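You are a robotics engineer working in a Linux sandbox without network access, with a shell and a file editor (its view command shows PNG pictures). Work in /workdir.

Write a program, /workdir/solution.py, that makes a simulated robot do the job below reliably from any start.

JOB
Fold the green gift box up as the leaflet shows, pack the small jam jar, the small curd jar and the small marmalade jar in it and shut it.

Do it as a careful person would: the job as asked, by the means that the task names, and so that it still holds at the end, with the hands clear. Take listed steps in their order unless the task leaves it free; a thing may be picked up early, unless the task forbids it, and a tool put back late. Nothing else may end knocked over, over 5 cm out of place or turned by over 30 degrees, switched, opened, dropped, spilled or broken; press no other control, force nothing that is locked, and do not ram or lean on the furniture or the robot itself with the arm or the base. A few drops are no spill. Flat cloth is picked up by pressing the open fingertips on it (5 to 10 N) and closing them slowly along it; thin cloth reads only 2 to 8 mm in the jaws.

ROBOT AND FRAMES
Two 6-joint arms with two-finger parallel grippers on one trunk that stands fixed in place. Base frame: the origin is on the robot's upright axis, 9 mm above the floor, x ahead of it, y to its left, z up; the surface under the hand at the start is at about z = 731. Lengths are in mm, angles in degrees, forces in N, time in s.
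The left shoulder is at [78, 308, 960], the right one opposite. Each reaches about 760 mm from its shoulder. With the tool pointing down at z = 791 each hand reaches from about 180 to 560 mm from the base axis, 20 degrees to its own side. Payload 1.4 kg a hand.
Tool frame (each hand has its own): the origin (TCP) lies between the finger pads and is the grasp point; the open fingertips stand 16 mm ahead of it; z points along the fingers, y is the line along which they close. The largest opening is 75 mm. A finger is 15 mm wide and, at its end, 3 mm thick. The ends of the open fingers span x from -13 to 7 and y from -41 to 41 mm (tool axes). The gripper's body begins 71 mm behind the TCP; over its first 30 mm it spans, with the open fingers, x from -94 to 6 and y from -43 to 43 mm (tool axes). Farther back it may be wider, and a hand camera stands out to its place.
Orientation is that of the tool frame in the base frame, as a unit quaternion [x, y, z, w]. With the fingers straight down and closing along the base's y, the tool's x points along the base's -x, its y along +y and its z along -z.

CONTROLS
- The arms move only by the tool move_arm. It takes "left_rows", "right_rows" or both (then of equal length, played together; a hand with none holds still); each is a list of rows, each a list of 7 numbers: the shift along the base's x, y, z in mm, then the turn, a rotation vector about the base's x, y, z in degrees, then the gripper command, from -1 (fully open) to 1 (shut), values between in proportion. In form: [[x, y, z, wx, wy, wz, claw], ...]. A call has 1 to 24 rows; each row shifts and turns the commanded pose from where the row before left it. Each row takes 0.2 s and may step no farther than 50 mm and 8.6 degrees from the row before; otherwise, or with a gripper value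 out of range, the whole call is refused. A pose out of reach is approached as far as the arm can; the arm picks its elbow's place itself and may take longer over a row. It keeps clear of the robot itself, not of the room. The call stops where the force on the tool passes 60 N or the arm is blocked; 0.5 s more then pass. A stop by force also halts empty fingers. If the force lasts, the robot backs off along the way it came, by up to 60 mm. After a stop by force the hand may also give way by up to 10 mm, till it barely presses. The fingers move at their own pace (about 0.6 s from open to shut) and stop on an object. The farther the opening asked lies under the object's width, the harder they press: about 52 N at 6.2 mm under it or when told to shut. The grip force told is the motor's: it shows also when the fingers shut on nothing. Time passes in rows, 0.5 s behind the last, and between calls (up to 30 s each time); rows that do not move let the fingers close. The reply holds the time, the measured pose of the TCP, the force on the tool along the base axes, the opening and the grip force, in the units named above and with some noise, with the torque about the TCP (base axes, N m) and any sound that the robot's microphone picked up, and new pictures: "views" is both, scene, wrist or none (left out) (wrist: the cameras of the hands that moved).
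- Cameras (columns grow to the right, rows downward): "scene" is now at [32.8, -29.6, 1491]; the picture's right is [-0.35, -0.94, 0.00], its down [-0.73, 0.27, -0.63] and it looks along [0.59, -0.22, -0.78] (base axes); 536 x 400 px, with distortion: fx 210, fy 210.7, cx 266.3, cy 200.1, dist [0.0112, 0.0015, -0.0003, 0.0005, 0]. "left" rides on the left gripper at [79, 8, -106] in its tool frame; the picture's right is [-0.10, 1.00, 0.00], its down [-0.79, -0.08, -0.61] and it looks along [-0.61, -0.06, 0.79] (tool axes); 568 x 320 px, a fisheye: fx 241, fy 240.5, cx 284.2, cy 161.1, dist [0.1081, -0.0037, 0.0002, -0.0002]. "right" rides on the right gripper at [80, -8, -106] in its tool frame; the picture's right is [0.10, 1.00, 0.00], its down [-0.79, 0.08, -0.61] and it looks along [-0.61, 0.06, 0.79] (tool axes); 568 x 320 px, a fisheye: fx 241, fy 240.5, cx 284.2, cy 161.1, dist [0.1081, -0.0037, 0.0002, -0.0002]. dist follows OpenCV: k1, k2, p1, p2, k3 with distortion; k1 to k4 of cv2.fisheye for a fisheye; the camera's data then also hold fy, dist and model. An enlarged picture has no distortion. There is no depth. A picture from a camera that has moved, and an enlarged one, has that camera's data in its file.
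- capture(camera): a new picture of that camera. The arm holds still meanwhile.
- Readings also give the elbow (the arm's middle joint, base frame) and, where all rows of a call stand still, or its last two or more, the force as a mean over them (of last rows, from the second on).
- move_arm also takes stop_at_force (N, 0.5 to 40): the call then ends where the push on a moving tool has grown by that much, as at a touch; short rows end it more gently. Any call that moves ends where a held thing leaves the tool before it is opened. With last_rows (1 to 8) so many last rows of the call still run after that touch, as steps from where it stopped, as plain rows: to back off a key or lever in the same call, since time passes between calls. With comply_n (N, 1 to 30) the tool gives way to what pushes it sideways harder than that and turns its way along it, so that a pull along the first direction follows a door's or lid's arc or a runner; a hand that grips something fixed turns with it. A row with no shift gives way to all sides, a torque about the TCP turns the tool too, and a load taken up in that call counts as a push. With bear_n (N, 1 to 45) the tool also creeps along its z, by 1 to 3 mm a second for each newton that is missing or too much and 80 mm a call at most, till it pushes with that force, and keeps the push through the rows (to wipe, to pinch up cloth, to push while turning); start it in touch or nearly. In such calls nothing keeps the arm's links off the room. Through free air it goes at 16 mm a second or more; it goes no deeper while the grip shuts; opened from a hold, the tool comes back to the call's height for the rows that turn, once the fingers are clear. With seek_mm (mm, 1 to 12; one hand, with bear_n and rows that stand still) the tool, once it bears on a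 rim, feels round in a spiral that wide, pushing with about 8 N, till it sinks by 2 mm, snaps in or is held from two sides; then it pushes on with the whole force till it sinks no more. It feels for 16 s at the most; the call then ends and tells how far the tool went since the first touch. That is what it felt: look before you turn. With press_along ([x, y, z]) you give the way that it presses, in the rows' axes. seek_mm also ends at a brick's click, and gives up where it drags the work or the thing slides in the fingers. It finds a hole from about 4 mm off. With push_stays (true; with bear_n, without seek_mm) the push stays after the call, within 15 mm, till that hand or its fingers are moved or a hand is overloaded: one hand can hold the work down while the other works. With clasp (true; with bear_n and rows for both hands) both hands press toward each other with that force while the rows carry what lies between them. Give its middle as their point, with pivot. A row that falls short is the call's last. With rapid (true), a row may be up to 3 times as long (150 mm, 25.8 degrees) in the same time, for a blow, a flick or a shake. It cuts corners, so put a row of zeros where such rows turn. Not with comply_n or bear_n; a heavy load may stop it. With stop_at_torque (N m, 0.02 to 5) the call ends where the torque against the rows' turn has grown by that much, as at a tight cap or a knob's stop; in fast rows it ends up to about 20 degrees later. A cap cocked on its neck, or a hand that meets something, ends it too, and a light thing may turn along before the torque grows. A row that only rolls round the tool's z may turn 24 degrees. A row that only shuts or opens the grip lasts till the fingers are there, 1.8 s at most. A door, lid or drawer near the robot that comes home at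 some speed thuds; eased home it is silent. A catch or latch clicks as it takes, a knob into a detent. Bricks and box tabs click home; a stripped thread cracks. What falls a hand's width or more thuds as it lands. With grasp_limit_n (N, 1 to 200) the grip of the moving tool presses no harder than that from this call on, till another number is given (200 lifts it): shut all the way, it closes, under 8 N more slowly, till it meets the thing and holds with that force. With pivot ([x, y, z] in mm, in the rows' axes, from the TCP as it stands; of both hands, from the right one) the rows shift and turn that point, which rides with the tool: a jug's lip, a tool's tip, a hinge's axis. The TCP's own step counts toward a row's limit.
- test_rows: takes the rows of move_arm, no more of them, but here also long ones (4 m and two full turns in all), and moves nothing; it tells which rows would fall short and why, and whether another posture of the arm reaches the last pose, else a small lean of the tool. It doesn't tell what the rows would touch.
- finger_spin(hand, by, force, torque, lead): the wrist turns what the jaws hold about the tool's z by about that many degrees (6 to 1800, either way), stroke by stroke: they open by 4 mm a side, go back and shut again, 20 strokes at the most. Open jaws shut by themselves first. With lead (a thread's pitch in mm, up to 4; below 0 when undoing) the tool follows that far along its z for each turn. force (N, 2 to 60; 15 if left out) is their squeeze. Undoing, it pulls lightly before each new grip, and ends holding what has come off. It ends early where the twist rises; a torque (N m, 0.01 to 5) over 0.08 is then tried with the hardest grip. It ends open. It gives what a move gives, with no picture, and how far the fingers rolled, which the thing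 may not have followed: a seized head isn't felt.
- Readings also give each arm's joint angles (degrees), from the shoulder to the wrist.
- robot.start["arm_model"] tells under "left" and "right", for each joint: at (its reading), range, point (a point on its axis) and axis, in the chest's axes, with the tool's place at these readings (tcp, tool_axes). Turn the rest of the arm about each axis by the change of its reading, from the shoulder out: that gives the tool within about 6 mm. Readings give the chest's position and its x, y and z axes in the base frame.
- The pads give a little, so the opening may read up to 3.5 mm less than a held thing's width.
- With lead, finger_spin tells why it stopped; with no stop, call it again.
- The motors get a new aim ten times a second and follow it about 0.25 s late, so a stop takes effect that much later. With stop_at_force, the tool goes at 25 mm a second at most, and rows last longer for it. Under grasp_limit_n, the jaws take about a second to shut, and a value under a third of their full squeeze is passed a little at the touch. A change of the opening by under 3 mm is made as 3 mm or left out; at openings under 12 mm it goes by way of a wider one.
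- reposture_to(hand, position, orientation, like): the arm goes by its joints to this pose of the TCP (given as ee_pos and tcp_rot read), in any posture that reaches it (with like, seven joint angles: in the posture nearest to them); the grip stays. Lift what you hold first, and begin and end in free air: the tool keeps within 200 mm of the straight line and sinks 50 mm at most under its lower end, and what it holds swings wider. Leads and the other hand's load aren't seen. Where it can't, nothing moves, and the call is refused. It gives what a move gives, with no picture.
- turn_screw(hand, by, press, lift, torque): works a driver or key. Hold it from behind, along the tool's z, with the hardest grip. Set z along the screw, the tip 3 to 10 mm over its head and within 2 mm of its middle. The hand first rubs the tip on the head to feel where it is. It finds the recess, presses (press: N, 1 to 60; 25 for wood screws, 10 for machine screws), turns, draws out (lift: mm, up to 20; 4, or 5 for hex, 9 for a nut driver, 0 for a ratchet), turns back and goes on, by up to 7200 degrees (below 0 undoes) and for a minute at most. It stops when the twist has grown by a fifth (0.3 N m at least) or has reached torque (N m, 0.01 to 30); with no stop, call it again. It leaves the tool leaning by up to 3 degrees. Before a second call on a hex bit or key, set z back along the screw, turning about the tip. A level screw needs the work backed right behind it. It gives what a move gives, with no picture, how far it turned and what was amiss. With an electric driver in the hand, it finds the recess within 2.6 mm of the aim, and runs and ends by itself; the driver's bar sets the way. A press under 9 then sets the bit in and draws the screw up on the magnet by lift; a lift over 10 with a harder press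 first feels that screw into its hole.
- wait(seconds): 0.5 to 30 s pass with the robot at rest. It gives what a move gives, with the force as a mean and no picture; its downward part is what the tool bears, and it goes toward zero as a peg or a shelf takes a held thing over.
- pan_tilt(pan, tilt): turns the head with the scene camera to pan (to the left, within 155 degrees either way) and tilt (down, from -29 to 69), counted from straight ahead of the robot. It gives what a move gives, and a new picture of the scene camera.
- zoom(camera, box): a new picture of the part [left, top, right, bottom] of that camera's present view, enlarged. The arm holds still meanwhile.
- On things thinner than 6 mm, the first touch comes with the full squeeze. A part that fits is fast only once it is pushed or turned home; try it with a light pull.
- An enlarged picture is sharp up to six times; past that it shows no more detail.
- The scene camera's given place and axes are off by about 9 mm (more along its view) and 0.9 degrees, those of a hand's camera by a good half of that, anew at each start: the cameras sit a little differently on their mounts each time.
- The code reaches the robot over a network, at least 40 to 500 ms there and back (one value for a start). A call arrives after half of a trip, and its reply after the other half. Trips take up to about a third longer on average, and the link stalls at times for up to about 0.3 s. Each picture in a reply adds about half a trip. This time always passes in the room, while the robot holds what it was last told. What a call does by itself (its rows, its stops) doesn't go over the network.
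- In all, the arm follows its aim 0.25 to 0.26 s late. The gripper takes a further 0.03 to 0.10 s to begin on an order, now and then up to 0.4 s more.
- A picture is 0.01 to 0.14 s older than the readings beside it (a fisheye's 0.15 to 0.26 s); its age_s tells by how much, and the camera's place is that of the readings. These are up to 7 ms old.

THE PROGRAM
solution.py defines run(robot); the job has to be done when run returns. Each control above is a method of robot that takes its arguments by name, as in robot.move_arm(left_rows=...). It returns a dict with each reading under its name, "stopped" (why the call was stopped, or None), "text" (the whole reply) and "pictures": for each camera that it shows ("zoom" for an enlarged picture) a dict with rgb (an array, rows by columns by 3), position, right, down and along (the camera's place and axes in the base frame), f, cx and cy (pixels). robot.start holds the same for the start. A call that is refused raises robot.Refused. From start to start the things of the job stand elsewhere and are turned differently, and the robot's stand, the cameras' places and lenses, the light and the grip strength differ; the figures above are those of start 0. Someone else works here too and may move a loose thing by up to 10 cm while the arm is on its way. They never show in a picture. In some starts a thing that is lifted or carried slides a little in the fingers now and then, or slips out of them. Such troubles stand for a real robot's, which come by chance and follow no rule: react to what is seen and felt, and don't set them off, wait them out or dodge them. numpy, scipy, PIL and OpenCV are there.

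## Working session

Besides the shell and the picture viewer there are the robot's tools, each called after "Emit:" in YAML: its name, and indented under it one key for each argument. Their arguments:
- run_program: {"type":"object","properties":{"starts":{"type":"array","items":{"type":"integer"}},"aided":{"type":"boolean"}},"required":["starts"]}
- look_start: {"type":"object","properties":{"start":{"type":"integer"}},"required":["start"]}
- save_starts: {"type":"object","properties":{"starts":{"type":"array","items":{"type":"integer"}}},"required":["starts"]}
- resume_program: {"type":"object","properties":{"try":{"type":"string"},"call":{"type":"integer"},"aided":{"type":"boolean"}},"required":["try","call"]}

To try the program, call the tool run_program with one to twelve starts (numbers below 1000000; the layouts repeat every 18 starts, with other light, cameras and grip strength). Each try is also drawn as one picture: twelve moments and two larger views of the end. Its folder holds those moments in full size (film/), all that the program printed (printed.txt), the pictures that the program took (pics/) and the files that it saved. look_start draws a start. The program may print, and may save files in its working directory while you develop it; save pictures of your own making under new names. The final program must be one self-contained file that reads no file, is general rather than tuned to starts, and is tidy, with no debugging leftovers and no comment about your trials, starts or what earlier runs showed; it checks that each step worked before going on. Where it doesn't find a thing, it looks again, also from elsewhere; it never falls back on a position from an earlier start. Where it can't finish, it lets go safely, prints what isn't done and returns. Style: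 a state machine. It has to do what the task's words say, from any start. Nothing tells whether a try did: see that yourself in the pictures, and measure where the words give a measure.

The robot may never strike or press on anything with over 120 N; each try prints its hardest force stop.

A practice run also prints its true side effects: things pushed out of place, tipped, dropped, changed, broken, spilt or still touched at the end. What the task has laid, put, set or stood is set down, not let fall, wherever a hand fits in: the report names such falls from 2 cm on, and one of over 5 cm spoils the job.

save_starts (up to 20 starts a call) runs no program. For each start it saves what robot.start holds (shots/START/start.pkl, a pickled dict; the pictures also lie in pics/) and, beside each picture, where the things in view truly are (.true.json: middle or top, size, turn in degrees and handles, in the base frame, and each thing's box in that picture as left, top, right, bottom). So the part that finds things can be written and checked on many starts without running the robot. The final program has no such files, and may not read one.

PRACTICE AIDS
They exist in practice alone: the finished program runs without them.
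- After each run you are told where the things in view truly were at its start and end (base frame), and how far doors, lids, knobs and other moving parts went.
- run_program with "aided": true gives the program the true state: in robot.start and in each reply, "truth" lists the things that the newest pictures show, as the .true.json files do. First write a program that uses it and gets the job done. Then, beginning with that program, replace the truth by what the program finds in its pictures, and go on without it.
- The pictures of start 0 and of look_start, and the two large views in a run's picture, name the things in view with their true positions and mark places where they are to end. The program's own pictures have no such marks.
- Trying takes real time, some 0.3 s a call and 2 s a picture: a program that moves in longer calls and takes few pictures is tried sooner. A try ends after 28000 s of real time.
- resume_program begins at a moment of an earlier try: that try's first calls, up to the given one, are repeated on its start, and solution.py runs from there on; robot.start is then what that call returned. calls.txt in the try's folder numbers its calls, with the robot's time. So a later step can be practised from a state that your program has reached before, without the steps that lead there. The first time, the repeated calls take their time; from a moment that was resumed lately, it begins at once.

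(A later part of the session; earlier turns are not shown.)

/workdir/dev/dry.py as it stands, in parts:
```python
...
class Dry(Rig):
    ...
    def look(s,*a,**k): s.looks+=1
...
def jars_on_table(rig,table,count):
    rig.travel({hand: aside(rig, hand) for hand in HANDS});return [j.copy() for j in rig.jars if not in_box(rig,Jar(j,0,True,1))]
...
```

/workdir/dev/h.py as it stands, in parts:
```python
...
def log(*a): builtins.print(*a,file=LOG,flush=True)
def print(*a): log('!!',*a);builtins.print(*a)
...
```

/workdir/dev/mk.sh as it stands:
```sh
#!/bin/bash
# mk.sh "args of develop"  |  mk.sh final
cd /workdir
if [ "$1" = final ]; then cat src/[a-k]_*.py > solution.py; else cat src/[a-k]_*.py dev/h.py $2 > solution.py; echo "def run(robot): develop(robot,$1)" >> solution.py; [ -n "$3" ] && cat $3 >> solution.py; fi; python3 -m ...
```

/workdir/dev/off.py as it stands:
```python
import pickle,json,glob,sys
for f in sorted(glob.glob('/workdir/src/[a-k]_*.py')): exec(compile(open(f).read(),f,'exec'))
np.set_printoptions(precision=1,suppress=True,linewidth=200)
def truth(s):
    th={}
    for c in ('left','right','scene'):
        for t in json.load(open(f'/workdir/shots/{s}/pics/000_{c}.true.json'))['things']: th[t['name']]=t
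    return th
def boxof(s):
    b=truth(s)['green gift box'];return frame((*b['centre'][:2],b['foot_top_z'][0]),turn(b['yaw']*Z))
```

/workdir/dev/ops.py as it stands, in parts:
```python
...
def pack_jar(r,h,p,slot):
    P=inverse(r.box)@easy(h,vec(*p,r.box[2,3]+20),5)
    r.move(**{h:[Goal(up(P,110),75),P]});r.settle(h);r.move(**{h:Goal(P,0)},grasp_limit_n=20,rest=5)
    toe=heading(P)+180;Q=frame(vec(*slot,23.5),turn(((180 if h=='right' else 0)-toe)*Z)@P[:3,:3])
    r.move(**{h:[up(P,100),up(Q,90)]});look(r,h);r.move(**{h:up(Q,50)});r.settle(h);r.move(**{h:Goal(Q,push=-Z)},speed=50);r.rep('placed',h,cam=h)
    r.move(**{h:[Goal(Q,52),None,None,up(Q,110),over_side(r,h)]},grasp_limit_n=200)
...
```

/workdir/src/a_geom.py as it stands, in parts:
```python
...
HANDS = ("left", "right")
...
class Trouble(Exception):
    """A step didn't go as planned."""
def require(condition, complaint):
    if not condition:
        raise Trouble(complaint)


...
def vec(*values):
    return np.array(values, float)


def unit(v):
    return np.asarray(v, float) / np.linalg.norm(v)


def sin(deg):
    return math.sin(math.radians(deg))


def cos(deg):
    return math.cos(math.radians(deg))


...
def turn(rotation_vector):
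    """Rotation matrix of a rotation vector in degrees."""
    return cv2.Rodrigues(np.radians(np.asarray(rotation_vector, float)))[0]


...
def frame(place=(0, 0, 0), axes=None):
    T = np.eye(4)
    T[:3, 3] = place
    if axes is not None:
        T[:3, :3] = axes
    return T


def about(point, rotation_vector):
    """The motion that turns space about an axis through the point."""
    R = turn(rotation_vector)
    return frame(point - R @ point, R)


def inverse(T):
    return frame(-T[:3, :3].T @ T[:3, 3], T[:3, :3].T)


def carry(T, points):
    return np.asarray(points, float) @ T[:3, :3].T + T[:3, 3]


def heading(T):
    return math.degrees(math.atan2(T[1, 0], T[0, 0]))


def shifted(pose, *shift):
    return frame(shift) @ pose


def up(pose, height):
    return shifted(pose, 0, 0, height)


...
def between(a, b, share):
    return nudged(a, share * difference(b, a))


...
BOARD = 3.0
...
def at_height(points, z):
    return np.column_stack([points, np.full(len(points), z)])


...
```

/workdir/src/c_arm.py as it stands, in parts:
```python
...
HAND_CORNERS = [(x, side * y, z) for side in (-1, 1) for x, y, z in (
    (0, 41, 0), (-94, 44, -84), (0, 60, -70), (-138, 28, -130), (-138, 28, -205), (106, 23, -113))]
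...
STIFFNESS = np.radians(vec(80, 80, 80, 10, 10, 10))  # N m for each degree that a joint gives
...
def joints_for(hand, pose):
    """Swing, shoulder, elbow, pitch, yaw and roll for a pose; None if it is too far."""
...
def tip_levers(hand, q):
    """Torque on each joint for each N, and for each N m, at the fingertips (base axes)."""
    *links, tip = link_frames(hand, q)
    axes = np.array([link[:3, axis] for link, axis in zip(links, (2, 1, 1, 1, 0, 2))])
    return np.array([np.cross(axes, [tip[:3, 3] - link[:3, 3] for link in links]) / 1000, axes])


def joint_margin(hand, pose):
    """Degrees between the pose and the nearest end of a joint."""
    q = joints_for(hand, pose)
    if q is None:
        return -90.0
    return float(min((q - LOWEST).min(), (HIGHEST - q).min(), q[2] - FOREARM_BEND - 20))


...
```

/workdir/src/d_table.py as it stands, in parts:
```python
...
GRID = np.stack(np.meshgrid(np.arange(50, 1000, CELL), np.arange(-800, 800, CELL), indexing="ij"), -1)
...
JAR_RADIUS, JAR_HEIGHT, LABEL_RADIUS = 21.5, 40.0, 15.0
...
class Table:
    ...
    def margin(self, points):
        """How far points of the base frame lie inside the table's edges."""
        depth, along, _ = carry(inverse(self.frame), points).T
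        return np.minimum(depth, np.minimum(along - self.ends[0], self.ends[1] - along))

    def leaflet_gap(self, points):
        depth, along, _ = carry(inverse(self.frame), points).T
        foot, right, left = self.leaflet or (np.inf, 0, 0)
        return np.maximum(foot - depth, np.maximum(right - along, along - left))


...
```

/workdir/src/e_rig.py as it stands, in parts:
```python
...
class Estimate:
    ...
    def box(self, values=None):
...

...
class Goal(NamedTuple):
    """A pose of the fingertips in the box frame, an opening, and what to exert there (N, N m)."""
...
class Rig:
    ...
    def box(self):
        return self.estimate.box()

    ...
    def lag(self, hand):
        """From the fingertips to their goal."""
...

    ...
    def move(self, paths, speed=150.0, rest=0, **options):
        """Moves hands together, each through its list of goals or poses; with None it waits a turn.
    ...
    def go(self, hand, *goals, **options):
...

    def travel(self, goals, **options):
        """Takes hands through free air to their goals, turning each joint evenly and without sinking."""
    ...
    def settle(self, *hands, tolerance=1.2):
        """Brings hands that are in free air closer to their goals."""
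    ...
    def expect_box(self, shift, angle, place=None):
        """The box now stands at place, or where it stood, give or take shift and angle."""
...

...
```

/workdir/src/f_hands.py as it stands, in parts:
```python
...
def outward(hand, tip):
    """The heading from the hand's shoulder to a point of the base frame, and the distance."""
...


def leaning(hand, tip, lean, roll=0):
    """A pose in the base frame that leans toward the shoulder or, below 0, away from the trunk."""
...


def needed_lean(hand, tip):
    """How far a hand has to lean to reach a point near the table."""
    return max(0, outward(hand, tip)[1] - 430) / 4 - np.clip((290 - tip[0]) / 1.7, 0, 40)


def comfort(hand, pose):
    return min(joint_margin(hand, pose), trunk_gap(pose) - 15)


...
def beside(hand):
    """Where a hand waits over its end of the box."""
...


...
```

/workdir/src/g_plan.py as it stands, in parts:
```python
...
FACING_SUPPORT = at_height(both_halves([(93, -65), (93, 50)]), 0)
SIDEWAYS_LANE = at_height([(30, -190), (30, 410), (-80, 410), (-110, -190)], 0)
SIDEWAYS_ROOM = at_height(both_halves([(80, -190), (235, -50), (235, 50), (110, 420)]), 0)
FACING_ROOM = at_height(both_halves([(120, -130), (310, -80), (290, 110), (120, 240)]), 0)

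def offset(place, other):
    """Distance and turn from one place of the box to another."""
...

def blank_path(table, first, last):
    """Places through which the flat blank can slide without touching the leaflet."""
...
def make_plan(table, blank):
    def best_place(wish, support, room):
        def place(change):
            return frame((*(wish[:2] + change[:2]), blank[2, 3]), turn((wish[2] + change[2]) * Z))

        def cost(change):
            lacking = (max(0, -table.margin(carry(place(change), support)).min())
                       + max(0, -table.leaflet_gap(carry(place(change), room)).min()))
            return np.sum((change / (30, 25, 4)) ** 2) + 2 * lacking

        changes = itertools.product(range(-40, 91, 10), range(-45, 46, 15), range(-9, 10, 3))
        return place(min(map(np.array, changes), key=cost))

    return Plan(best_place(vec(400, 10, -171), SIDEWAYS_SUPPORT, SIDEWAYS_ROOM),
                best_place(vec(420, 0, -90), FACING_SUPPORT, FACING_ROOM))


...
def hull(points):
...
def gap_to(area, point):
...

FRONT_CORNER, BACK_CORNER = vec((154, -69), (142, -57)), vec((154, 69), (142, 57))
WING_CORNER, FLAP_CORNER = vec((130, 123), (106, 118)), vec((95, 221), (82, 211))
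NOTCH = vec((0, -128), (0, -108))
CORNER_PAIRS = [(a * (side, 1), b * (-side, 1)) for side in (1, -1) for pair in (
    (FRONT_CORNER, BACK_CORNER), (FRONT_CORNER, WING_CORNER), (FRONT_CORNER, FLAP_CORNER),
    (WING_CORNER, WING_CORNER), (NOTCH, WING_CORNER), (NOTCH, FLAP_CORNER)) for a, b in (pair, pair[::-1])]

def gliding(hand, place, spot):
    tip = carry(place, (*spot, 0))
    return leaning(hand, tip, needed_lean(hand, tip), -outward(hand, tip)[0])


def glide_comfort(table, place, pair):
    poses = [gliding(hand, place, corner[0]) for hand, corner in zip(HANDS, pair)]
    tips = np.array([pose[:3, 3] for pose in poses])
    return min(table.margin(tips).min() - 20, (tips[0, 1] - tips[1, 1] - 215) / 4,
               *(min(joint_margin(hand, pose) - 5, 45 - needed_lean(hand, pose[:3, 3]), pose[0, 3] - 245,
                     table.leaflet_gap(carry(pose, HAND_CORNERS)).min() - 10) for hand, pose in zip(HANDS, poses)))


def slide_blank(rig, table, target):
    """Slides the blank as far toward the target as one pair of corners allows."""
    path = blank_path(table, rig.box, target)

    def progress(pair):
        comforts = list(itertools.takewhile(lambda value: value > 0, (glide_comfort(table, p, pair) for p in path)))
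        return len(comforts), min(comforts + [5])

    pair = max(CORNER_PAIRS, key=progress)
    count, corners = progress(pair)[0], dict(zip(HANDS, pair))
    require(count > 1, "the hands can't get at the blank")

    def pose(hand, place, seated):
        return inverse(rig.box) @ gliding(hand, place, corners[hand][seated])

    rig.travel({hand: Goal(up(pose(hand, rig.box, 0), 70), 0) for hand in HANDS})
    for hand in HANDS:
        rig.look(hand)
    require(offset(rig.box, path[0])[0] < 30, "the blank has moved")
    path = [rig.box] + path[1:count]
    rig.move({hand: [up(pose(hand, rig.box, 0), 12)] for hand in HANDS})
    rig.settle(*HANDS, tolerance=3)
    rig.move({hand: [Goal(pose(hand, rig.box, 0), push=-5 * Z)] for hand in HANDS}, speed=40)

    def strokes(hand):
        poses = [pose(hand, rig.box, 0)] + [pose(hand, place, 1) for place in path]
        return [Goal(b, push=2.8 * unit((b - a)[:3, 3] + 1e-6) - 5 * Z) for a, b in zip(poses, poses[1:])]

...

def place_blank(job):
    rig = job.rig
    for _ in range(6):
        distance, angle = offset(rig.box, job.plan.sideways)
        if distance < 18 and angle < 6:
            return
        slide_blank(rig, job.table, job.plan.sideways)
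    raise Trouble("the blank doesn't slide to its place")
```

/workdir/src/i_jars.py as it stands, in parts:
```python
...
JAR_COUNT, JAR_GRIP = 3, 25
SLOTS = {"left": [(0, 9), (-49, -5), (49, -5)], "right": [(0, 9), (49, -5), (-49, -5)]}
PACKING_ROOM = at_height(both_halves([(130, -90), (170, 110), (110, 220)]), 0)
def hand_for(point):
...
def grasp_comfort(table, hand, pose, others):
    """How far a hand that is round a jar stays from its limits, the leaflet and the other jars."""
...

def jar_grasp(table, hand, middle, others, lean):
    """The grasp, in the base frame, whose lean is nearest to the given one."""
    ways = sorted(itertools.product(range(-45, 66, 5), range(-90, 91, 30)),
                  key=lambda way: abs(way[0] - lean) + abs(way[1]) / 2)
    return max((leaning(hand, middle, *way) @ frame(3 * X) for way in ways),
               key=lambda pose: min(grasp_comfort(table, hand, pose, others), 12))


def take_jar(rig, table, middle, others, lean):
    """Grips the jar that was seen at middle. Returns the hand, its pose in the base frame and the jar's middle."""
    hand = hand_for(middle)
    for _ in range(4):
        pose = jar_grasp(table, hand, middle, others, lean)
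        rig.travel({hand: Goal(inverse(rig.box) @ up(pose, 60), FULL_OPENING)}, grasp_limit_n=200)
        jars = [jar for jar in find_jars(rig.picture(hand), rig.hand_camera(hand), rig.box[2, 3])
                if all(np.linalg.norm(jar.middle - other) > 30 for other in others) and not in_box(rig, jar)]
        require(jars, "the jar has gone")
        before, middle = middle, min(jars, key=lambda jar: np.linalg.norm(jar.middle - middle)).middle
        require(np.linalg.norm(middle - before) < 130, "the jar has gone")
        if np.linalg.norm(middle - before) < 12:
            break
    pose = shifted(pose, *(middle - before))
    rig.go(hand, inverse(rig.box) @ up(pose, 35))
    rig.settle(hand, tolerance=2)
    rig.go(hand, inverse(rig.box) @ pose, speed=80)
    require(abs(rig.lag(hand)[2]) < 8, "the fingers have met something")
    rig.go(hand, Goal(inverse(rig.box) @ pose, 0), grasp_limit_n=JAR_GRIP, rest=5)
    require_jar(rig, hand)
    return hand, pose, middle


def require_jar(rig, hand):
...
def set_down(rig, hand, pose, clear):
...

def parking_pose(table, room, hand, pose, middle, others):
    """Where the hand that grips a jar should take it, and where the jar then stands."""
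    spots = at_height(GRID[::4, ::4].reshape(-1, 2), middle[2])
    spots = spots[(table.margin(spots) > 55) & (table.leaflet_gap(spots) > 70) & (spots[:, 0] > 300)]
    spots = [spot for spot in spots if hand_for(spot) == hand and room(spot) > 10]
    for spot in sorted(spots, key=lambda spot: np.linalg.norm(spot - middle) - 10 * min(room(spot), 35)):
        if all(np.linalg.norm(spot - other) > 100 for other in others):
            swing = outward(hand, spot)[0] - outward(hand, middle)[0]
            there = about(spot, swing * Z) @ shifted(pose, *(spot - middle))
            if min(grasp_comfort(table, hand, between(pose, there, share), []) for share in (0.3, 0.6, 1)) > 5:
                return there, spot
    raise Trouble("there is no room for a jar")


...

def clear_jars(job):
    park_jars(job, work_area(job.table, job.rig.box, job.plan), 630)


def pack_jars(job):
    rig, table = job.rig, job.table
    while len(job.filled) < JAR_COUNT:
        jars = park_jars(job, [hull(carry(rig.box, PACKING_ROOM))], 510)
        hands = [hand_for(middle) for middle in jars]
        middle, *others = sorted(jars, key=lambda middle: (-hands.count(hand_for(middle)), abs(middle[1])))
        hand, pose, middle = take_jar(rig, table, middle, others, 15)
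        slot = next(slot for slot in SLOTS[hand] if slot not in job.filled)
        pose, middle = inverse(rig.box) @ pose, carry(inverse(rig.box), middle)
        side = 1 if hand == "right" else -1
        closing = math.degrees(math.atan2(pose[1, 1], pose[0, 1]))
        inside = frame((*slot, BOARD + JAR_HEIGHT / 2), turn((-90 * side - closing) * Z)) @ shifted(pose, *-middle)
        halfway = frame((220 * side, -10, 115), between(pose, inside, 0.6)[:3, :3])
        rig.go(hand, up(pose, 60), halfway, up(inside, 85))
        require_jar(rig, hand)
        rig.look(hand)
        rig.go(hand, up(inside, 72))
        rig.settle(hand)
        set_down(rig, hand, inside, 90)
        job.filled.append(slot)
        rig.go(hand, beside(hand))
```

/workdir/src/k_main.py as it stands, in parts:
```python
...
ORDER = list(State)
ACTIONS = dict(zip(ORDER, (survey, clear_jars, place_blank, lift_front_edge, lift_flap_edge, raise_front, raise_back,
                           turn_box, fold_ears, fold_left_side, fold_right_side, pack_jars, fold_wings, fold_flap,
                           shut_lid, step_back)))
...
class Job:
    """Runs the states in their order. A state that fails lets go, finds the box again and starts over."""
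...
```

```bash
cd /workdir && python3 - <<'E'
p='src/g_plan.py';s=open(p).read()
a=s.index('def gliding');b=s.index('def place_blank')
s=s[:a]+'''def gliding(hand, place, spot):
    tip = carry(place, (*spot, 0))
    toe, reach = outward(hand, tip)
    return leaning(hand, tip, max(0, reach - 465) / 4.3 - np.clip((290 - tip[0]) / 1.7, 0, 40), -toe)


def can_glide(table, pair, first, last):
    """Whether the fingers get from place to place. One that is pushed ahead of its wrist would wedge."""
    tips = []
    for hand, (spot, _) in zip(HANDS, pair):
        pose = gliding(hand, last, spot)
        tips.append(pose[:3, 3])
        if (joint_margin(hand, pose) < 4 or pose[2, 2] > -cos(42) or pose[0, 3] < 245
                or table.margin(tips[-1]) < 20 or table.leaflet_gap(carry(pose, HAND_CORNERS)).min() < 10):
            return False
        levers = tip_levers(hand, joints_for(hand, pose))[0]
        sinking, step = (levers[:, 2] / STIFFNESS) @ levers, tips[-1] - carry(first, (*spot, 0))
        if sinking @ step > sinking[2] * (0.42 * np.linalg.norm(step) + 1):
            return False
    return tips[0][1] - tips[1][1] > 215


def best_slide(table, blank, target):
    """The pair of corners, and the path for it, that bring the blank nearest to the target."""
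    def remaining(place):
        return math.hypot(*vec(*offset(place, target)) * (1, 4))

    options = []
    for detour in (0, 60, 120):
        path = blank_path(table, blank, shifted(target, -detour, 0, 0))
        for pair in CORNER_PAIRS:
            for count, (first, last) in enumerate(zip([blank] + path, path), 1):
                if table.margin(last[:3, 3]) < 60 or not can_glide(table, pair, first, last):
                    break
                options.append((remaining(last) + detour / 10, pair, path[:count]))
    cost, pair, path = min(options, key=lambda option: option[0], default=(np.inf, None, None))
    require(cost < remaining(blank) - 5, "the hands can't get at the blank")
    return dict(zip(HANDS, pair)), path


def slide_blank(rig, table, target):
    corners, path = best_slide(table, rig.box, target)

    def pose(hand, place, seated):
        return inverse(rig.box) @ gliding(hand, place, corners[hand][seated])

    rig.travel({hand: Goal(up(pose(hand, rig.box, 0), 70), 0) for hand in HANDS})
    for hand in HANDS:
        rig.look(hand)
    require(offset(rig.box, path[0])[0] < 30, "the blank has moved")
    path[0] = rig.box
    rig.move({hand: [up(pose(hand, rig.box, 0), 12)] for hand in HANDS})
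    rig.settle(*HANDS, tolerance=3)
    rig.move({hand: [Goal(pose(hand, rig.box, 0), push=-3 * Z)] for hand in HANDS}, speed=40)

    def strokes(hand):
        poses = [pose(hand, rig.box, 0)] + [pose(hand, place, 1) for place in path]
        return [Goal(up(b, -rig.lag(hand)[2]), push=2 * unit((b - a)[:3, 3] + 1e-6) - 2.3 * Z)
                for a, b in zip(poses, poses[1:])]

    rig.move({hand: strokes(hand) for hand in HANDS}, speed=80, rest=1)
    seats, tips = (np.array(points) @ (1, 1j) for points in (
        [corners[hand][1] for hand in HANDS], [rig.pose(hand)[:2, 3] for hand in HANDS]))
    turned = turn(np.angle((tips[1] - tips[0]) / (seats[1] - seats[0]), deg=True) * Z)
    place = frame((tips.mean().real, tips.mean().imag, 0), turned) @ frame((-seats.mean().real, -seats.mean().imag, 0))
    rig.move({hand: [rig.pose(hand), up(rig.pose(hand), 15), up(rig.pose(hand), 80)] for hand in HANDS})
    rig.expect_box(10, 4, rig.box @ place)
    for hand in HANDS:
        rig.look(hand)


'''+s[b:]
s=s.replace('''    seats, tips = (np.array(points) @ (1, 1j) for points in (
        [corners[hand][1] for hand in HANDS], [rig.pose(hand)[:2, 3] for hand in HANDS]))
    turned = turn(np.angle((tips[1] - tips[0]) / (seats[1] - seats[0]), deg=True) * Z)
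    place = frame((tips.mean().real, tips.mean().imag, 0), turned) @ frame((-seats.mean().real, -seats.mean().imag, 0))
''','''    place = (spanned_by(*(rig.pose(hand)[:2, 3] for hand in HANDS))
             @ inverse(spanned_by(*(corners[hand][1] for hand in HANDS))))
''').replace('''def slide_blank(''','''def spanned_by(a, b):
    """The frame on the table midway between two points, with x along them."""
    return frame((*(a + b) / 2, 0), turn(math.degrees(math.atan2(*(b - a)[::-1])) * Z))


def slide_blank(''')
open(p,'w').write(s)
p='src/f_hands.py';s=open(p).read()
a=s.index('def needed_lean');b=s.index('def comfort');s=s[:a]+s[b:]
open(p,'w').write(s)
E
grep -n needed_lean src/*; time python3 dev/dry.py all FRONT_EDGE
```

```text
== 0 [400.  10.] -171 [420.   0.] -90 slides 2.2 calls 27 rows 177 looks 8
== 1 [420.  10.] -171 [420.   0.] -90 calls 22 rows 138 looks 4
  PLACE FAILED the hands can't get at the blank place_blank:162 slide_blank:128 best_slide:118
== 2 [420.  10.] -171 [420.   0.] -90 slides 1.0 calls 28 rows 177 looks 4
== 3 [420.  10.] -171 [420.   0.] -90 slides 1.0 calls 28 rows 163 looks 4
== 4 [400.  10.] -171 [420.   0.] -90 slides 2.2 calls 27 rows 176 looks 8
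== 5 [400.  10.] -171 [420.   0.] -90 slides 3.2 calls 25 rows 175 looks 12
== 6 [400.  10.] -171 [420.   0.] -90 slides 2.2 calls 27 rows 172 looks 8
== 7 [440.  25.] -171 [450.   0.] -90 calls 19 rows 118 looks 8
  PLACE FAILED the hands can't get at the blank place_blank:162 slide_blank:128 best_slide:118
== 8 [400.  10.] -171 [420.   0.] -90 slides 3.0 calls 31 rows 176 looks 12
== 9 [410.  10.] -171 [420.   0.] -90 slides 1.0 calls 28 rows 160 looks 4
  PLACE slide_blank:150 Rjm=6
== 10 [400.  10.] -171 [420.   0.] -90 slides 3.0 calls 38 rows 226 looks 12
  PLACE slide_blank:150 Rjm=5
== 11 [400.  10.] -171 [420.   0.] -90 slides 3.2 calls 25 rows 167 looks 12
== 12 [400.  10.] -171 [420.   0.] -90 slides 2.0 calls 26 rows 165 looks 8
== 13 [400.  10.] -171 [410.   0.] -90 slides 1.0 calls 21 rows 110 looks 4
== 14 [400.  10.] -171 [420.   0.] -90 calls 5 rows 28 looks 0
  CLEAR FAILED there is no room for a jar clear_jars:125 park_jars:116 parking_pose:98
== 15 [400.  10.] -171 [410.   0.] -90 slides 1.0 calls 14 rows 91 looks 4
== 16 [400.  10.] -171 [400.   0.] -90 slides 2.0 calls 33 rows 187 looks 8
== 17 [400.  10.] -171 [420.   0.] -90 slides 2.2 calls 27 rows 162 looks 8
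real	0m9.570s
user	0m9.630s
sys	0m0.112s
```

```bash
cd /workdir && cat > dev/t1.py <<'E'
__name__='x';exec(open('/workdir/dev/dry.py').read())
for k in (1,7,8,10):
    RIG=r=Dry(k);job=Job(r);job.table=table=r.table;job.plan=make_plan(job.table,r.box)
    try:
        while 1: print(k,r.box[:2,3],round(heading(r.box)),end=' ');print([c[1] for c in best_slide(table,r.box,job.plan.sideways)[0].values()]);slide_blank(r,table,job.plan.sideways)
    except Trouble: print()
for yaw in (-186,-178,-171,-164,-156):
  o=[]
  for x,y in ((360,10),(380,10),(400,-40),(400,10),(400,60),(440,10),(480,10)):
    RIG=r=Dry(10);r.jars=[];job=Job(r);job.table=r.table;r.table.leaflet=None;job.plan=make_plan(job.table,r.box);r.estimate.values[[0,1,3]]=x,y,yaw;w={}
    try:
        for st in ORDER[3:8]:
            r.notes=[];ACTIONS[st](job)
            for _,n in r.notes:
                for a,b in n.items():
                    if a[1:] in('jm','trunk'): w[st.name[:1]+st.name[-1]+a[:2]]=min(b,w.get(st.name[:1]+st.name[-1]+a[:2],99))
    except Trouble as e: w[st.name]=-99
    o.append(f'{x},{y}:'+','.join(f'{a}{b:.0f}' for a,b in w.items()))
  print(yaw,*o)
E
python3 dev/t1.py; python3 dev/dry.py 14,7,1 FRONT_EDGE >/dev/null
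```

```text
1 [438. -99.] -97 [array([-142.,  -57.]), array([ 82., 211.])]
1 [372.   -6.8] -160 
7 [508.  75.] 138 [array([   0., -108.]), array([-82., 211.])]
7 [462.7  41.7] 172 [array([   0., -108.]), array([-106.,  118.])]
7 [421.3  33.3] -179 
8 [406. -49.] -120 [array([-142.,  -57.]), array([ 82., 211.])]
8 [347.3   3.4] -165 [array([-142.,  -57.]), array([ 82., 211.])]
8 [364.9   5.6] -167 [array([   0., -108.]), array([-82., 211.])]
8 [400.  10.] -171 
10 [378.  13.] -66 [array([-106.,  118.]), array([106., 118.])]
10 [329.   11.5] -118 [array([-142.,  -57.]), array([142.,  57.])]
10 [384.2  10.3] -159 [array([   0., -108.]), array([-82., 211.])]
10 [400.  10.] -171 
-186 360,10: 380,10: 400,-40: 400,10: 400,60:FRONT_EDGE-99 440,10:FERj-12 480,10:FRONT_EDGE-99
-178 360,10: 380,10: 400,-40: 400,10: 400,60:FRONT_EDGE-99 440,10: 480,10:FRONT_EDGE-99
-171 360,10: 380,10: 400,-40: 400,10: 400,60:FERj1 440,10: 480,10:FRONT_EDGE-99
-164 360,10: 380,10: 400,-40:BACK-99 400,10: 400,60: 440,10:BACK-99 480,10:FERj3,FLAP_EDGE-99
-156 360,10:BACK-99 380,10:BACK-99 400,-40:BACK-99 400,10:BACK-99 400,60:BACK-99 440,10:FLAP_EDGE-99 480,10:FLAP_EDGE-99
```

View /workdir/view/dry.png

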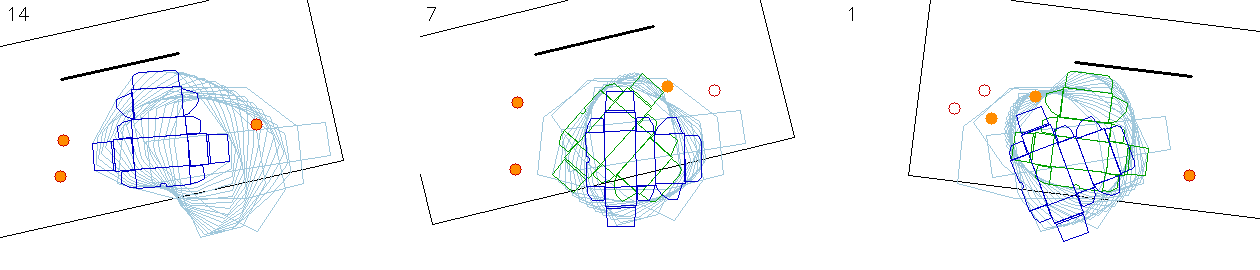

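```bash
cd /workdir && python3 - <<'E'
p='src/g_plan.py';s=open(p).read()
a=s.index('def best_slide');b=s.index('def spanned_by')
s=s[:a]+'''class Slide(NamedTuple):
    remaining: float
    corners: dict
    path: list


def remoteness(place, target):
    return math.hypot(*vec(*offset(place, target)) * (1, 4))


def possible_slides(table, blank, target):
    """For the straight way, and for ways that pass nearer to the robot, the slide that gets farthest."""
    for detour in (0, 25, 60, 120):
        path, slides = blank_path(table, blank, shifted(target, -detour, 0, 0)), []
        for pair in CORNER_PAIRS:
            for count, (first, last) in enumerate(zip([blank] + path, path), 1):
                if table.margin(last[:3, 3]) < 60 or not can_glide(table, pair, first, last):
                    break
                slides.append(Slide(remoteness(last, target), dict(zip(HANDS, pair)), path[:count]))
        if slides:
            yield min(slides, key=lambda slide: slide.remaining)


def best_slide(table, blank, target):
    def prospect(slide):
        after = [following.remaining for following in possible_slides(table, slide.path[-1], target)]
        return min(after + [slide.remaining]) + 0.2 * slide.remaining

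    slides = [slide for slide in possible_slides(table, blank, target)
              if slide.remaining < remoteness(blank, target) - 8]
    return min(slides, key=prospect, default=None)


'''+s[b:]
s=s.replace('''def slide_blank(rig, table, target):
    corners, path = best_slide(table, rig.box, target)

''','''def slide_blank(rig, corners, path):
''')
s=s[:s.index('def place_blank')]+'''def place_blank(job):
    rig, target = job.rig, job.plan.sideways
    for _ in range(6):
        slide = remoteness(rig.box, target) > 22 and best_slide(job.table, rig.box, target)
        if not slide:
            break
        slide_blank(rig, slide.corners, slide.path)
    require(remoteness(rig.box, target) < 50, "the blank doesn't slide to its place")
'''
s=s.replace('vec(400, 10, -171)','vec(395, 0, -175)')
open(p,'w').write(s)

p='src/i_jars.py';s=open(p).read()
a=s.index('def jar_grasp');b=s.index('def take_jar')
s=s[:a]+'''def jar_grasp(table, hand, middle, others, destination):
    """The plainest grasp, in the base frame, that is comfortable here and at destination(grasp, middle)."""
    def merit(way):
        pose = leaning(hand, middle + 7 * Z, *way) @ frame((5, 0, 8))
        least = min(grasp_comfort(table, hand, end, others) for end in (pose, destination(pose, middle)))
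        return 10 * min(least, 12) - abs(way[0] - 8) - abs(way[1]) / 6 - 150 * abs(pose[2, 1]), pose

    return max(map(merit, itertools.product(range(-45, 66, 5), range(-90, 91, 15))), key=lambda pair: pair[0])[1]


'''+s[b:]
s=s.replace('''def take_jar(rig, table, middle, others, lean):
    """Grips the jar that was seen at middle. Returns the hand, its pose in the base frame and the jar's middle."""
    hand = hand_for(middle)
''','''def take_jar(rig, table, hand, middle, others, destination):
    """Grips the jar that was seen at middle. Returns the hand's pose now and at the destination."""
''').replace('jar_grasp(table, hand, middle, others, lean)','jar_grasp(table, hand, middle, others, destination)').replace('    return hand, pose, middle\n','    return inverse(rig.box) @ pose, inverse(rig.box) @ destination(pose, middle)\n')
a=s.index('def parking_pose');b=s.index('def clear_jars')
s=s[:a]+'''def parking_spot(table, room, middle, others):
    spots = at_height(GRID[::4, ::4].reshape(-1, 2), middle[2])
    spots = spots[(table.margin(spots) > 55) & (table.leaflet_gap(spots) > 70) & (spots[:, 0] > 300)]
    spots = [spot for spot in spots if hand_for(spot) == hand_for(middle) and room(spot) > 10
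             and all(np.linalg.norm(spot - other) > 100 for other in others)]
    require(spots, "there is no room for a jar")
    return min(spots, key=lambda spot: np.linalg.norm(spot - middle) - 10 * min(room(spot), 35))


def move_jar(rig, table, middle, spot, others):
    hand = hand_for(middle)

    def destination(grasp, middle):
        swing = outward(hand, spot)[0] - outward(hand, middle)[0]
        return about(spot, swing * Z) @ shifted(grasp, *(spot - middle))

    here, there = take_jar(rig, table, hand, middle, others, destination)
    rig.go(hand, up(here, 60), up(there, 60), up(there, 15))
    set_down(rig, hand, there, 60)


def park_jars(job, area, reach):
    """Stands the jars outside an area and within a reach of the shoulders. Returns their middles."""
    def room(middle):
        return min(reach - outward(hand_for(middle), middle)[1], gap_to(area, middle) - 30)

    for _ in range(3 * JAR_COUNT):
        jars = jars_on_table(job.rig, job.table, JAR_COUNT - len(job.filled))
        middle, *others = sorted(jars, key=lambda middle: (room(middle) > 0, -abs(middle[1])))
        if room(middle) > 0:
            return jars
        move_jar(job.rig, job.table, middle, parking_spot(job.table, room, middle, others), others)
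    raise Trouble("a jar is still in the way")


'''+s[b:]
s=s[:s.index('def pack_jars')]+'''def pack_jar(job, middle, others):
    rig, hand = job.rig, hand_for(middle)
    side, slot = 1 if hand == "right" else -1, next(slot for slot in SLOTS[hand] if slot not in job.filled)

    def destination(grasp, middle):
        closing = math.degrees(math.atan2(grasp[1, 1], grasp[0, 1]))
        return rig.box @ frame((*slot, BOARD + JAR_HEIGHT / 2), turn((-90 * side - closing) * Z)) @ shifted(grasp, *-middle)

    here, inside = take_jar(rig, job.table, hand, middle, others, destination)
    halfway = frame((220 * side, -10, 115), between(here, inside, 0.6)[:3, :3])
    rig.go(hand, up(here, 60), halfway, up(inside, 85))
    require_jar(rig, hand)
    rig.look(hand)
    rig.go(hand, up(inside, 72))
    rig.settle(hand)
    set_down(rig, hand, inside, 90)
    job.filled.append(slot)
    rig.go(hand, beside(hand))


def pack_jars(job):
    while len(job.filled) < JAR_COUNT:
        jars = park_jars(job, [hull(carry(job.rig.box, PACKING_ROOM))], 520)
        hands = [hand_for(middle) for middle in jars]
        middle, *others = sorted(jars, key=lambda middle: (-hands.count(hand_for(middle)), abs(middle[1])))
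        pack_jar(job, middle, others)
'''
s=s.replace('''    rig.go(hand, up(here, 60), up(there, 60), up(there, 15))
''','''    crossing = any(np.linalg.norm(np.linspace(middle, spot, 20) - other, axis=1).min() < 80 for other in others)
    rig.go(hand, *[up(end, 60 if crossing else 22) for end in (here, there)])
''')
open(p,'w').write(s)
E
time python3 dev/dry.py all END
```

```text
== 0 [395.   0.] -175 [420.   0.] -90 slides 2.2 calls 249 rows 1697 looks 61
  BACK raise_back:114 hands=17
  LEFT_SIDE raise_side:242 Ljar=8
== 1 [405.   0.] -175 [420.   0.] -90 slides 2.0 calls 248 rows 1694 looks 61
  BACK raise_back:114 hands=17
== 2 [405.   0.] -175 [420.   0.] -90 slides 1.0 calls 259 rows 1770 looks 57
  BACK raise_back:114 hands=17
== 3 [415.   0.] -175 [420.   0.] -90 slides 1.0 calls 243 rows 1631 looks 57
  BACK raise_back:101 Rjar=6
  BACK raise_back:103 Rjar=8
  BACK raise_back:114 hands=17
  RIGHT_SIDE raise_side:242 Rjar=10
== 4 [395.   0.] -175 [420.   0.] -90 slides 2.2 calls 249 rows 1680 looks 61
  CLEAR take_jar:60 Ljm=5
  BACK raise_back:114 hands=17
== 5 [395.   0.] -175 [420.   0.] -90 slides 3.2 calls 238 rows 1628 looks 65
  BACK raise_back:114 hands=17
== 6 [395.   0.] -175 [420.   0.] -90 slides 2.2 calls 249 rows 1681 looks 61
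  BACK raise_back:101 Rjar=6
  BACK raise_back:103 Rjar=6
  BACK raise_back:114 hands=17
== 7 [445.   0.] -172 [450.   0.] -90 slides 1.0 calls 235 rows 1605 looks 57
  BACK raise_back:114 hands=17
  LEFT_SIDE raise_side:242 Ljar=7
  LEFT_SIDE hold_back_ear:268 Rjm=-2
  LEFT_SIDE hold_back_ear:271 Rjm=-9
  LEFT_SIDE hold_back_ear:273 Rjm=-9
  LEFT_SIDE hold_back_ear:275 Rjm=-11
== 8 [395.   0.] -175 [420.   0.] -90 slides 2.0 calls 256 rows 1715 looks 61
  BACK raise_back:114 hands=17
== 9 [395.   0.] -175 [420.   0.] -90 slides 1.0 calls 243 rows 1641 looks 57
  BACK raise_back:114 hands=17
== 10 [395.   0.] -175 [420.   0.] -90 slides 3.0 calls 261 rows 1743 looks 65
  BACK raise_back:114 hands=17
== 11 [395.   0.] -175 [420.   0.] -90 slides 3.2 calls 165 rows 1052 looks 45
  BACK raise_back:114 hands=17
  EARS fold_ear:186 Lleaflet=-15
  EARS fold_ear:191 Lleaflet=-24
  EARS fold_ear:196 Lleaflet=-5
  PACK FAILED the left hand can't reach its place pack_jars:153 pack_jar:138 go:193
  PACK take_jar:60 Ltrunk=14
  PACK take_jar:69 Ltrunk=4 Ljar=7
  PACK take_jar:71 Ltrunk=-7 Ljar=0
  PACK take_jar:73 Ltrunk=-7 Ljar=0
== 12 [395.   0.] -175 [420.   0.] -90 slides 2.2 calls 249 rows 1684 looks 61
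  BACK raise_back:114 hands=17
== 13 [395.   0.] -175 [410.   0.] -90 slides 1.0 calls 227 rows 1520 looks 57
  BACK raise_back:97 Rleaflet=-10
  BACK raise_back:101 Rjar=6
  BACK raise_back:103 Rjar=8
  BACK raise_back:114 hands=17
  EARS fold_ear:186 Rleaflet=-41
  EARS fold_ear:191 Rleaflet=-50
  EARS fold_ear:196 Rleaflet=-35
== 14 [415.   0.] -175 [420.   0.] -90 slides 2.2 calls 233 rows 1600 looks 61
  BACK raise_back:114 hands=17
== 15 [395.   0.] -175 [410.   0.] -90 slides 1.0 calls 227 rows 1539 looks 57
  BACK raise_back:114 hands=17
  LEFT_SIDE raise_side:242 Ljar=3
== 16 [395.   0.] -175 [400.   0.] -90 slides 2.0 calls 256 rows 1705 looks 61
  CLEAR move_jar:106 Lleaflet=-8
  BACK raise_back:114 hands=17
  LEFT_SIDE raise_side:242 Ljar=10
== 17 [395.   0.] -175 [420.   0.] -90 slides 2.2 calls 241 rows 1614 looks 61
  BACK raise_back:101 Rjar=6
  BACK raise_back:103 Rjar=8
  BACK raise_back:114 hands=17
real	1m46.406s
user	1m45.944s
sys	0m0.153s
```

```bash
cd /workdir && sed -i 's/(30, 410), (-80, 410)/(30, 435), (-80, 435)/; s/(310, -80), (290, 110)/(335, -80), (335, 60), (290, 110)/' src/g_plan.py && dev/mk.sh "most=2"; cat > dev/lg.sh <<'E'
#!/bin/bash
# lg.sh RUN FROMSTATE [n]
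d=$(ls -d /workdir/runs/$1* | head -1); sed -n "/STATE.* $2 /,\$p" $d/log.txt | grep -v ' m release' | sed -E 's/\[ +/[/g; s/ +/ /g' | cut -c1-170 | head -${3:-60}
E
chmod +x dev/lg.sh
```

```text
(no output)
```

Emit:
run_program:
  starts: [4]
  aided: true

```text
start 4: the program ran to its end; ended at 147 s after 116 calls; force stops 0; side effects: none; picture: runs/090_start4/film.png
truly, at the start (base frame, mm): green gift box middle [460.0, -85.0, 741.0], turned -88.0 degrees; small jam jar middle [441.0, 240.0, 760.0], turned -112.0 degrees; green gift box inside top [464.0, -85.0, 743.0], turned -88.0 degrees; small curd jar middle [686.0, 21.0, 760.0], turned 138.0 degrees; small marmalade jar middle [667.0, -355.0, 760.0], turned 85.0 degrees; green gift box left front ear middle [376.0, 25.0, 741.0], turned to -0.0 degrees (shut 90.0, open 0.0); green gift box left inner wall middle [455.0, 109.0, 741.0], turned to -0.0 degrees (shut 90.0, open 0.0); green gift box left wall top middle [456.0, 75.0, 741.0], turned to -0.0 degrees (shut 90.0, open 0.0); green gift box left outer wall middle [457.0, 40.0, 741.0], turned to 0.0 degrees (shut 90.0, open 0.0); green gift box right front ear middle [382.0, -200.0, 741.0], turned to -0.0 degrees (shut 90.0, open 0.0); green gift box front wall middle [378.0, -87.0, 741.0], turned to 0.0 degrees (shut 90.0, open 0.0); green gift box right outer wall middle [464.0, -210.0, 741.0], turned to 0.0 degrees (shut 90.0, open 0.0); green gift box right wall top middle [465.0, -245.0, 741.0], turned to -0.0 degrees (shut 90.0, open 0.0); green gift box left back ear middle [539.0, 30.0, 741.0], turned to 0.0 degrees (shut 90.0, open 0.0); green gift box right inner wall middle [466.0, -279.0, 741.0],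 turned to -0.0 degrees (shut 90.0, open 0.0); green gift box right back ear middle [545.0, -195.0, 741.0], turned to 0.0 degrees (shut 90.0, open 0.0)
truly, at the end (base frame, mm): green gift box middle [362.0, -19.0, 741.0], turned -165.0 degrees; small jam jar middle [444.0, 401.0, 760.0], turned -88.0 degrees; green gift box inside top [363.0, -23.0, 743.0], turned -165.0 degrees; small curd jar middle [641.0, 284.0, 760.0], turned 161.0 degrees; small marmalade jar middle [667.0, -355.0, 760.0], turned 85.0 degrees; green gift box left lid wing middle [506.0, -151.0, 741.0], turned to 0.2 degrees (shut 90.0, open 0.0); green gift box tuck flap middle [424.0, -253.0, 741.0], turned to 0.1 degrees (shut 90.0, open 0.0); green gift box lid middle [404.0, -178.0, 741.0], turned to 0.0 degrees (shut 90.0, open 0.0); green gift box left back ear middle [492.0, -69.0, 741.0], turned to 0.0 degrees (shut 90.0, open 0.0); green gift box back wall middle [383.0, -99.0, 741.0], turned to 0.0 degrees (shut 90.0, open 0.0); green gift box front wall middle [340.0, 61.0, 741.0], turned to -0.1 degrees (shut 90.0, open 0.0); green gift box left front ear middle [450.0, 89.0, 741.0], turned to 0.1 degrees (shut 90.0, open 0.0); green gift box right lid wing middle [303.0, -205.0, 741.0], turned to 0.0 degrees (shut 90.0, open 0.0); green gift box left outer wall middle [483.0, 13.0, 741.0], turned to -0.0 degrees (shut 90.0, open 0.0); green gift box right front ear middle [232.0, 31.0, 741.0], turned to -0.0 degrees (shut 90.0, open 0.0); green gift box left wall top middle [516.0, 22.0, 741.0], turned to 0.1 degrees (shut 90.0, open 0.0)
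truly, parts that move: green gift box left front ear turns from 90 (shut) to 0 (open) degrees: -0 at the start, -0 to 0.1 on the way, 0.1 at the end; green gift box left inner wall turns from 90 (shut) to 0 (open) degrees: -0 at the start, -0 to 0.1 on the way, 0 at the end; green gift box left wall top turns from 90 (shut) to 0 (open) degrees: -0 at the start, -0 to 0.1 on the way, 0.1 at the end; green gift box left outer wall turns from 90 (shut) to 0 (open) degrees: 0 at the start, 0 to 0 on the way, -0 at the end; green gift box right front ear turns from 90 (shut) to 0 (open) degrees: -0 at the start, -0 to -0 on the way, -0 at the end; green gift box front wall turns from 90 (shut) to 0 (open) degrees: 0 at the start, -0.1 to 0 on the way, -0.1 at the end; green gift box right outer wall turns from 90 (shut) to 0 (open) degrees: 0 at the start, -0.1 to 0.1 on the way, -0.1 at the end; green gift box right wall top turns from 90 (shut) to 0 (open) degrees: -0 at the start, -0.1 to -0 on the way, -0.1 at the end
Trying to slide the blank within reach: the box doesn't look as it should.
Trying to slide the blank within reach: the blank doesn't slide to its place.
```

```bash
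cd /workdir && dev/lg.sh 090 PLACE 50
```

```text
STATE 37 PLACE box 457 -87 -88 jam[444, 401, 760] cur[641, 284, 760] mar[667, -355, 760]
 38 m slide_blank L[-152 -70 70] lag[-2 1 0] F[0 0 0] w0.0 R[93 223 72] lag[2 -2 -2] F[0 0 -1] w0.0
 39 look slide_blank l #3 380/392 err[-2.2 0. ] -1.0
 40 look slide_blank r #4 80/91 err[-3.1 -0.9] -0.8
 41 m slide_blank L[-156 -69 12] lag[2 0 0] F[0 -1 -1] w0.0 R[94 221 12] lag[1 0 0] F[-1 2 -2] w0.0
 42 m slide_blank L[-156 -72 0] lag[2 3 0] F[1 0 -4] w0.0 R[95 217 2] lag[0 4 -2] F[-1 3 -6] w0.0
 44 m slide_blank L[-171 15 0] lag[7 7 0] F[3 1 -4] w0.0 R[139 -154 5] lag[-2 -1 -2] F[-2 -2 -5] w0.0
 45 m slide_blank L[-173 15 76] lag[2 0 4] F[0 0 2] w0.0 R[140 -154 85] lag[0 0 0] F[0 0 2] w0.0
 46 LOST slide_blank #5 [(11, 232), (17, 236)] box 396 -68 -135 
!! Trying to slide the blank within reach: the box doesn't look as it should.
STATE 52 PLACE box 396 -68 -135 jam[444, 401, 760] cur[641, 284, 760] mar[667, -355, 760]
 53 m find_box_again L[-9 -453 238] lag[-2 0 2] F[0 1 1] w14.0 R[181 405 240] lag[-1 1 0] F[0 0 0] w14.0
 55 look find_box_again s #7 555/565 err[-5.6 -1.3] 0.0
 56 m slide_blank L[-155 -68 70] lag[1 -1 0] F[0 0 -1] w0.0 R[94 221 69] lag[1 0 1] F[0 0 0] w0.0
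 57 look slide_blank l #8 254/272 err[-3.4 1.3] -0.2
 58 look slide_blank r #9 212/217 err[-4.3 -1.2] -0.0
 59 m slide_blank L[-153 -68 12] lag[-1 -1 0] F[0 0 -1] w0.0 R[94 221 11] lag[1 0 1] F[0 0 -1] w0.0
 60 m slide_blank L[-152 -71 -1] lag[-2 2 1] F[0 0 -4] w0.0 R[96 219 -2] lag[-1 2 2] F[0 0 -3] w0.0
 61 m slide_blank L[-174 -43 -2] lag[-1 15 0] F[-1 4 -3] w0.0 R[148 118 1] lag[1 -18 -4] F[0 -5 -4] w0.0
 62 m slide_blank L[-175 -45 76] lag[1 2 3] F[0 0 2] w0.0 R[151 119 82] lag[-3 -1 -1] F[0 0 2] w0.0
 63 look slide_blank l #10 219/227 err[-2.3 5.5] -0.6
 64 look slide_blank r #11 280/287 err[-2.8 2.5] -0.1
 65 m slide_blank L[-1 -128 68] lag[1 0 2] F[0 0 1] w0.0 R[-95 220 71] lag[0 1 -1] F[0 0 -1] w0.0
 66 look slide_blank l #12 246/277 err[-3.3 2. ] -0.1
 67 look slide_blank r #13 164/171 err[-2.9 1.8] -0.1
 68 m slide_blank L[-1 -129 10] lag[1 1 2] F[1 0 -1] w0.0 R[-95 221 13] lag[0 0 -1] F[-1 0 -2] w0.0
 69 m slide_blank L[-1 -130 -1] lag[1 2 1] F[1 0 -4] w0.0 R[-91 220 -2] lag[-4 1 2] F[-1 0 -4] w0.0
 70 m slide_blank L[-53 -128 -1] lag[-16 6 -4] F[-4 0 -5] w0.0 R[-38 207 -2] lag[5 -2 -3] F[2 -1 -3] w0.0
 71 m slide_blank L[-54 -127 79] lag[0 0 0] F[0 0 1] w0.0 R[-37 209 77] lag[0 -2 1] F[-1 0 1] w0.0
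 72 look slide_blank l #14 248/260 err[-3.2 5.9] -0.7
 73 look slide_blank r #15 182/198 err[-3. 1.5] -1.1
 74 m slide_blank L[0 -129 68] lag[0 1 2] F[0 0 1] w0.0 R[-95 221 70] lag[0 0 0] F[0 0 0] w0.0
 75 look slide_blank l #16 240/257 err[-2.9 -0. ] -1.2
 76 look slide_blank r #17 188/193 err[-3. -1.1] -1.3
 77 m slide_blank L[2 -129 11] lag[-2 1 1] F[0 0 -1] w0.0 R[-95 222 12] lag[0 -1 0] F[0 0 -1] w0.0
 78 m slide_blank L[1 -131 -1] lag[-1 3 1] F[0 0 -4] w0.0 R[-92 220 -3] lag[-3 1 3] F[0 0 -3] w0.0
 79 m slide_blank L[-30 -130 -1] lag[-25 10 -4] F[-5 0 -5] w0.0 R[-87 214 -3] lag[0 -6 -3] F[-2 -2 -5] w0.0
 80 m slide_blank L[-28 -131 79] lag[-1 0 0] F[-1 0 1] w0.0 R[-87 214 77] lag[0 0 0] F[-1 0 1] w0.0
 81 look slide_blank l #18 234/247 err[-3.9 1.9] -1.2
 82 look slide_blank r #19 187/198 err[-3.8 0. ] -1.3
 83 m slide_blank L[0 -129 67] lag[0 1 3] F[0 0 2] w0.0 R[-96 218 71] lag[1 3 -1] F[0 0 -1] w0.0
 84 look slide_blank l #20 233/251 err[-3.5 -1.6] -1.4
 85 look slide_blank r #21 187/194 err[-3.3 -2.4] -1.5
 86 m slide_blank L[1 -129 10] lag[-1 1 2] F[0 0 0] w0.0 R[-95 221 13] lag[0 0 -1] F[0 0 -1] w0.0
 87 m slide_blank L[1 -131 -2] lag[-1 3 2] F[0 0 -3] w0.0 R[-92 221 -3] lag[-3 0 3] F[0 0 -3] w0.0
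 88 m slide_blank L[-28 -130 -1] lag[-26 8 -4] F[-5 0 -5] w0.0 R[-87 212 -3] lag[-2 -6 -3] F[-2 -2 -5] w0.0
 89 m slide_blank L[-29 -130 78] lag[0 0 1] F[0 0 2] w0.0 R[-86 213 78] lag[-1 -1 0] F[0 0 1] w0.0
 90 look slide_blank l #22 241/250 err[-3.7 0.6] -1.4
 91 look slide_blank r #23 188/197 err[-3.8 -0.9] -1.5
 92 m slide_blank L[-2 -129 68] lag[2 1 2] F[0 0 1] w0.0 R[-95 220 71] lag[0 1 -1] F[0 0 -1] w0.0
```

```bash
cd /workdir && python3 - <<'E'
p='src/g_plan.py';s=open(p).read()
s=s.replace('''    return leaning(hand, tip, max(0, reach - 465) / 4.3 - np.clip((290 - tip[0]) / 1.7, 0, 40), -toe)
''','''    lean = max(0, reach - 465) / 4.3 - np.clip((290 - tip[0]) / 1.7, 0, 40)
    return leaning(hand, tip + 6 * abs(sin(lean)) * Z, lean, -toe)
''').replace('-cos(42)','-cos(38)')
s=s.replace('vec((154, -69), (142, -57)), vec((154, 69), (142, 57))','vec((152, -67), (142, -57)), vec((152, 67), (142, 57))').replace('vec((0, -128), (0, -108))','vec((0, -123), (0, -108))').replace('vec((95, 221), (82, 211))','vec((93, 219), (82, 211))')
a=s.index('    def strokes');b=s.index('    place = (spanned_by')
s=s[:a]+'''    floor = {hand: -rig.lag(hand)[2] for hand in HANDS}

    def strokes(hand, places):
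        poses = [rig.pose(hand)] + [pose(hand, place, 1) for place in places]
        for place, a, b in zip(places, poses, poses[1:]):
            way, inward = (b - a)[:3, 3] * (1, 1, 0), unit((b - pose(hand, place, 0))[:3, 3])
            way /= max(5, np.linalg.norm(way))
            down = 2.8 - 0.8 * (rig.box[0, :3] @ way)
            yield Goal(up(b, floor[hand]), push=down * (way - Z) + (1.0 * inward if places[1:] else 1.2 * way))

    for places in (path[:1], path[1:], path[-1:]):
        rig.move({hand: list(strokes(hand, places)) for hand in HANDS}, speed=80, rest=1)
'''+s[b:]
open(p,'w').write(s)
E
python3 dev/dry.py all FRONT_EDGE | awk '/^==/{printf "%s:%s ",$2,$(NF-6)} !/^==/{print}'; dev/mk.sh "most=2,until='FRONT'"
```

```text
0:3.0 1:2.8 2:1.4 3:2.8 4:2.8   CLEAR take_jar:60 Ljm=5
5:4.2 6:2.8 7:2.8   PLACE slide_blank:170 Rjm=6
8:2.8 9:1.4 10:4.2 11:-90   PLACE FAILED the blank doesn't slide to its place place_blank:183 require:24
12:2.8 13:1.4 14:5.6 15:1.4 16:2.8   CLEAR move_jar:106 Lleaflet=-9
17:3.0 
```

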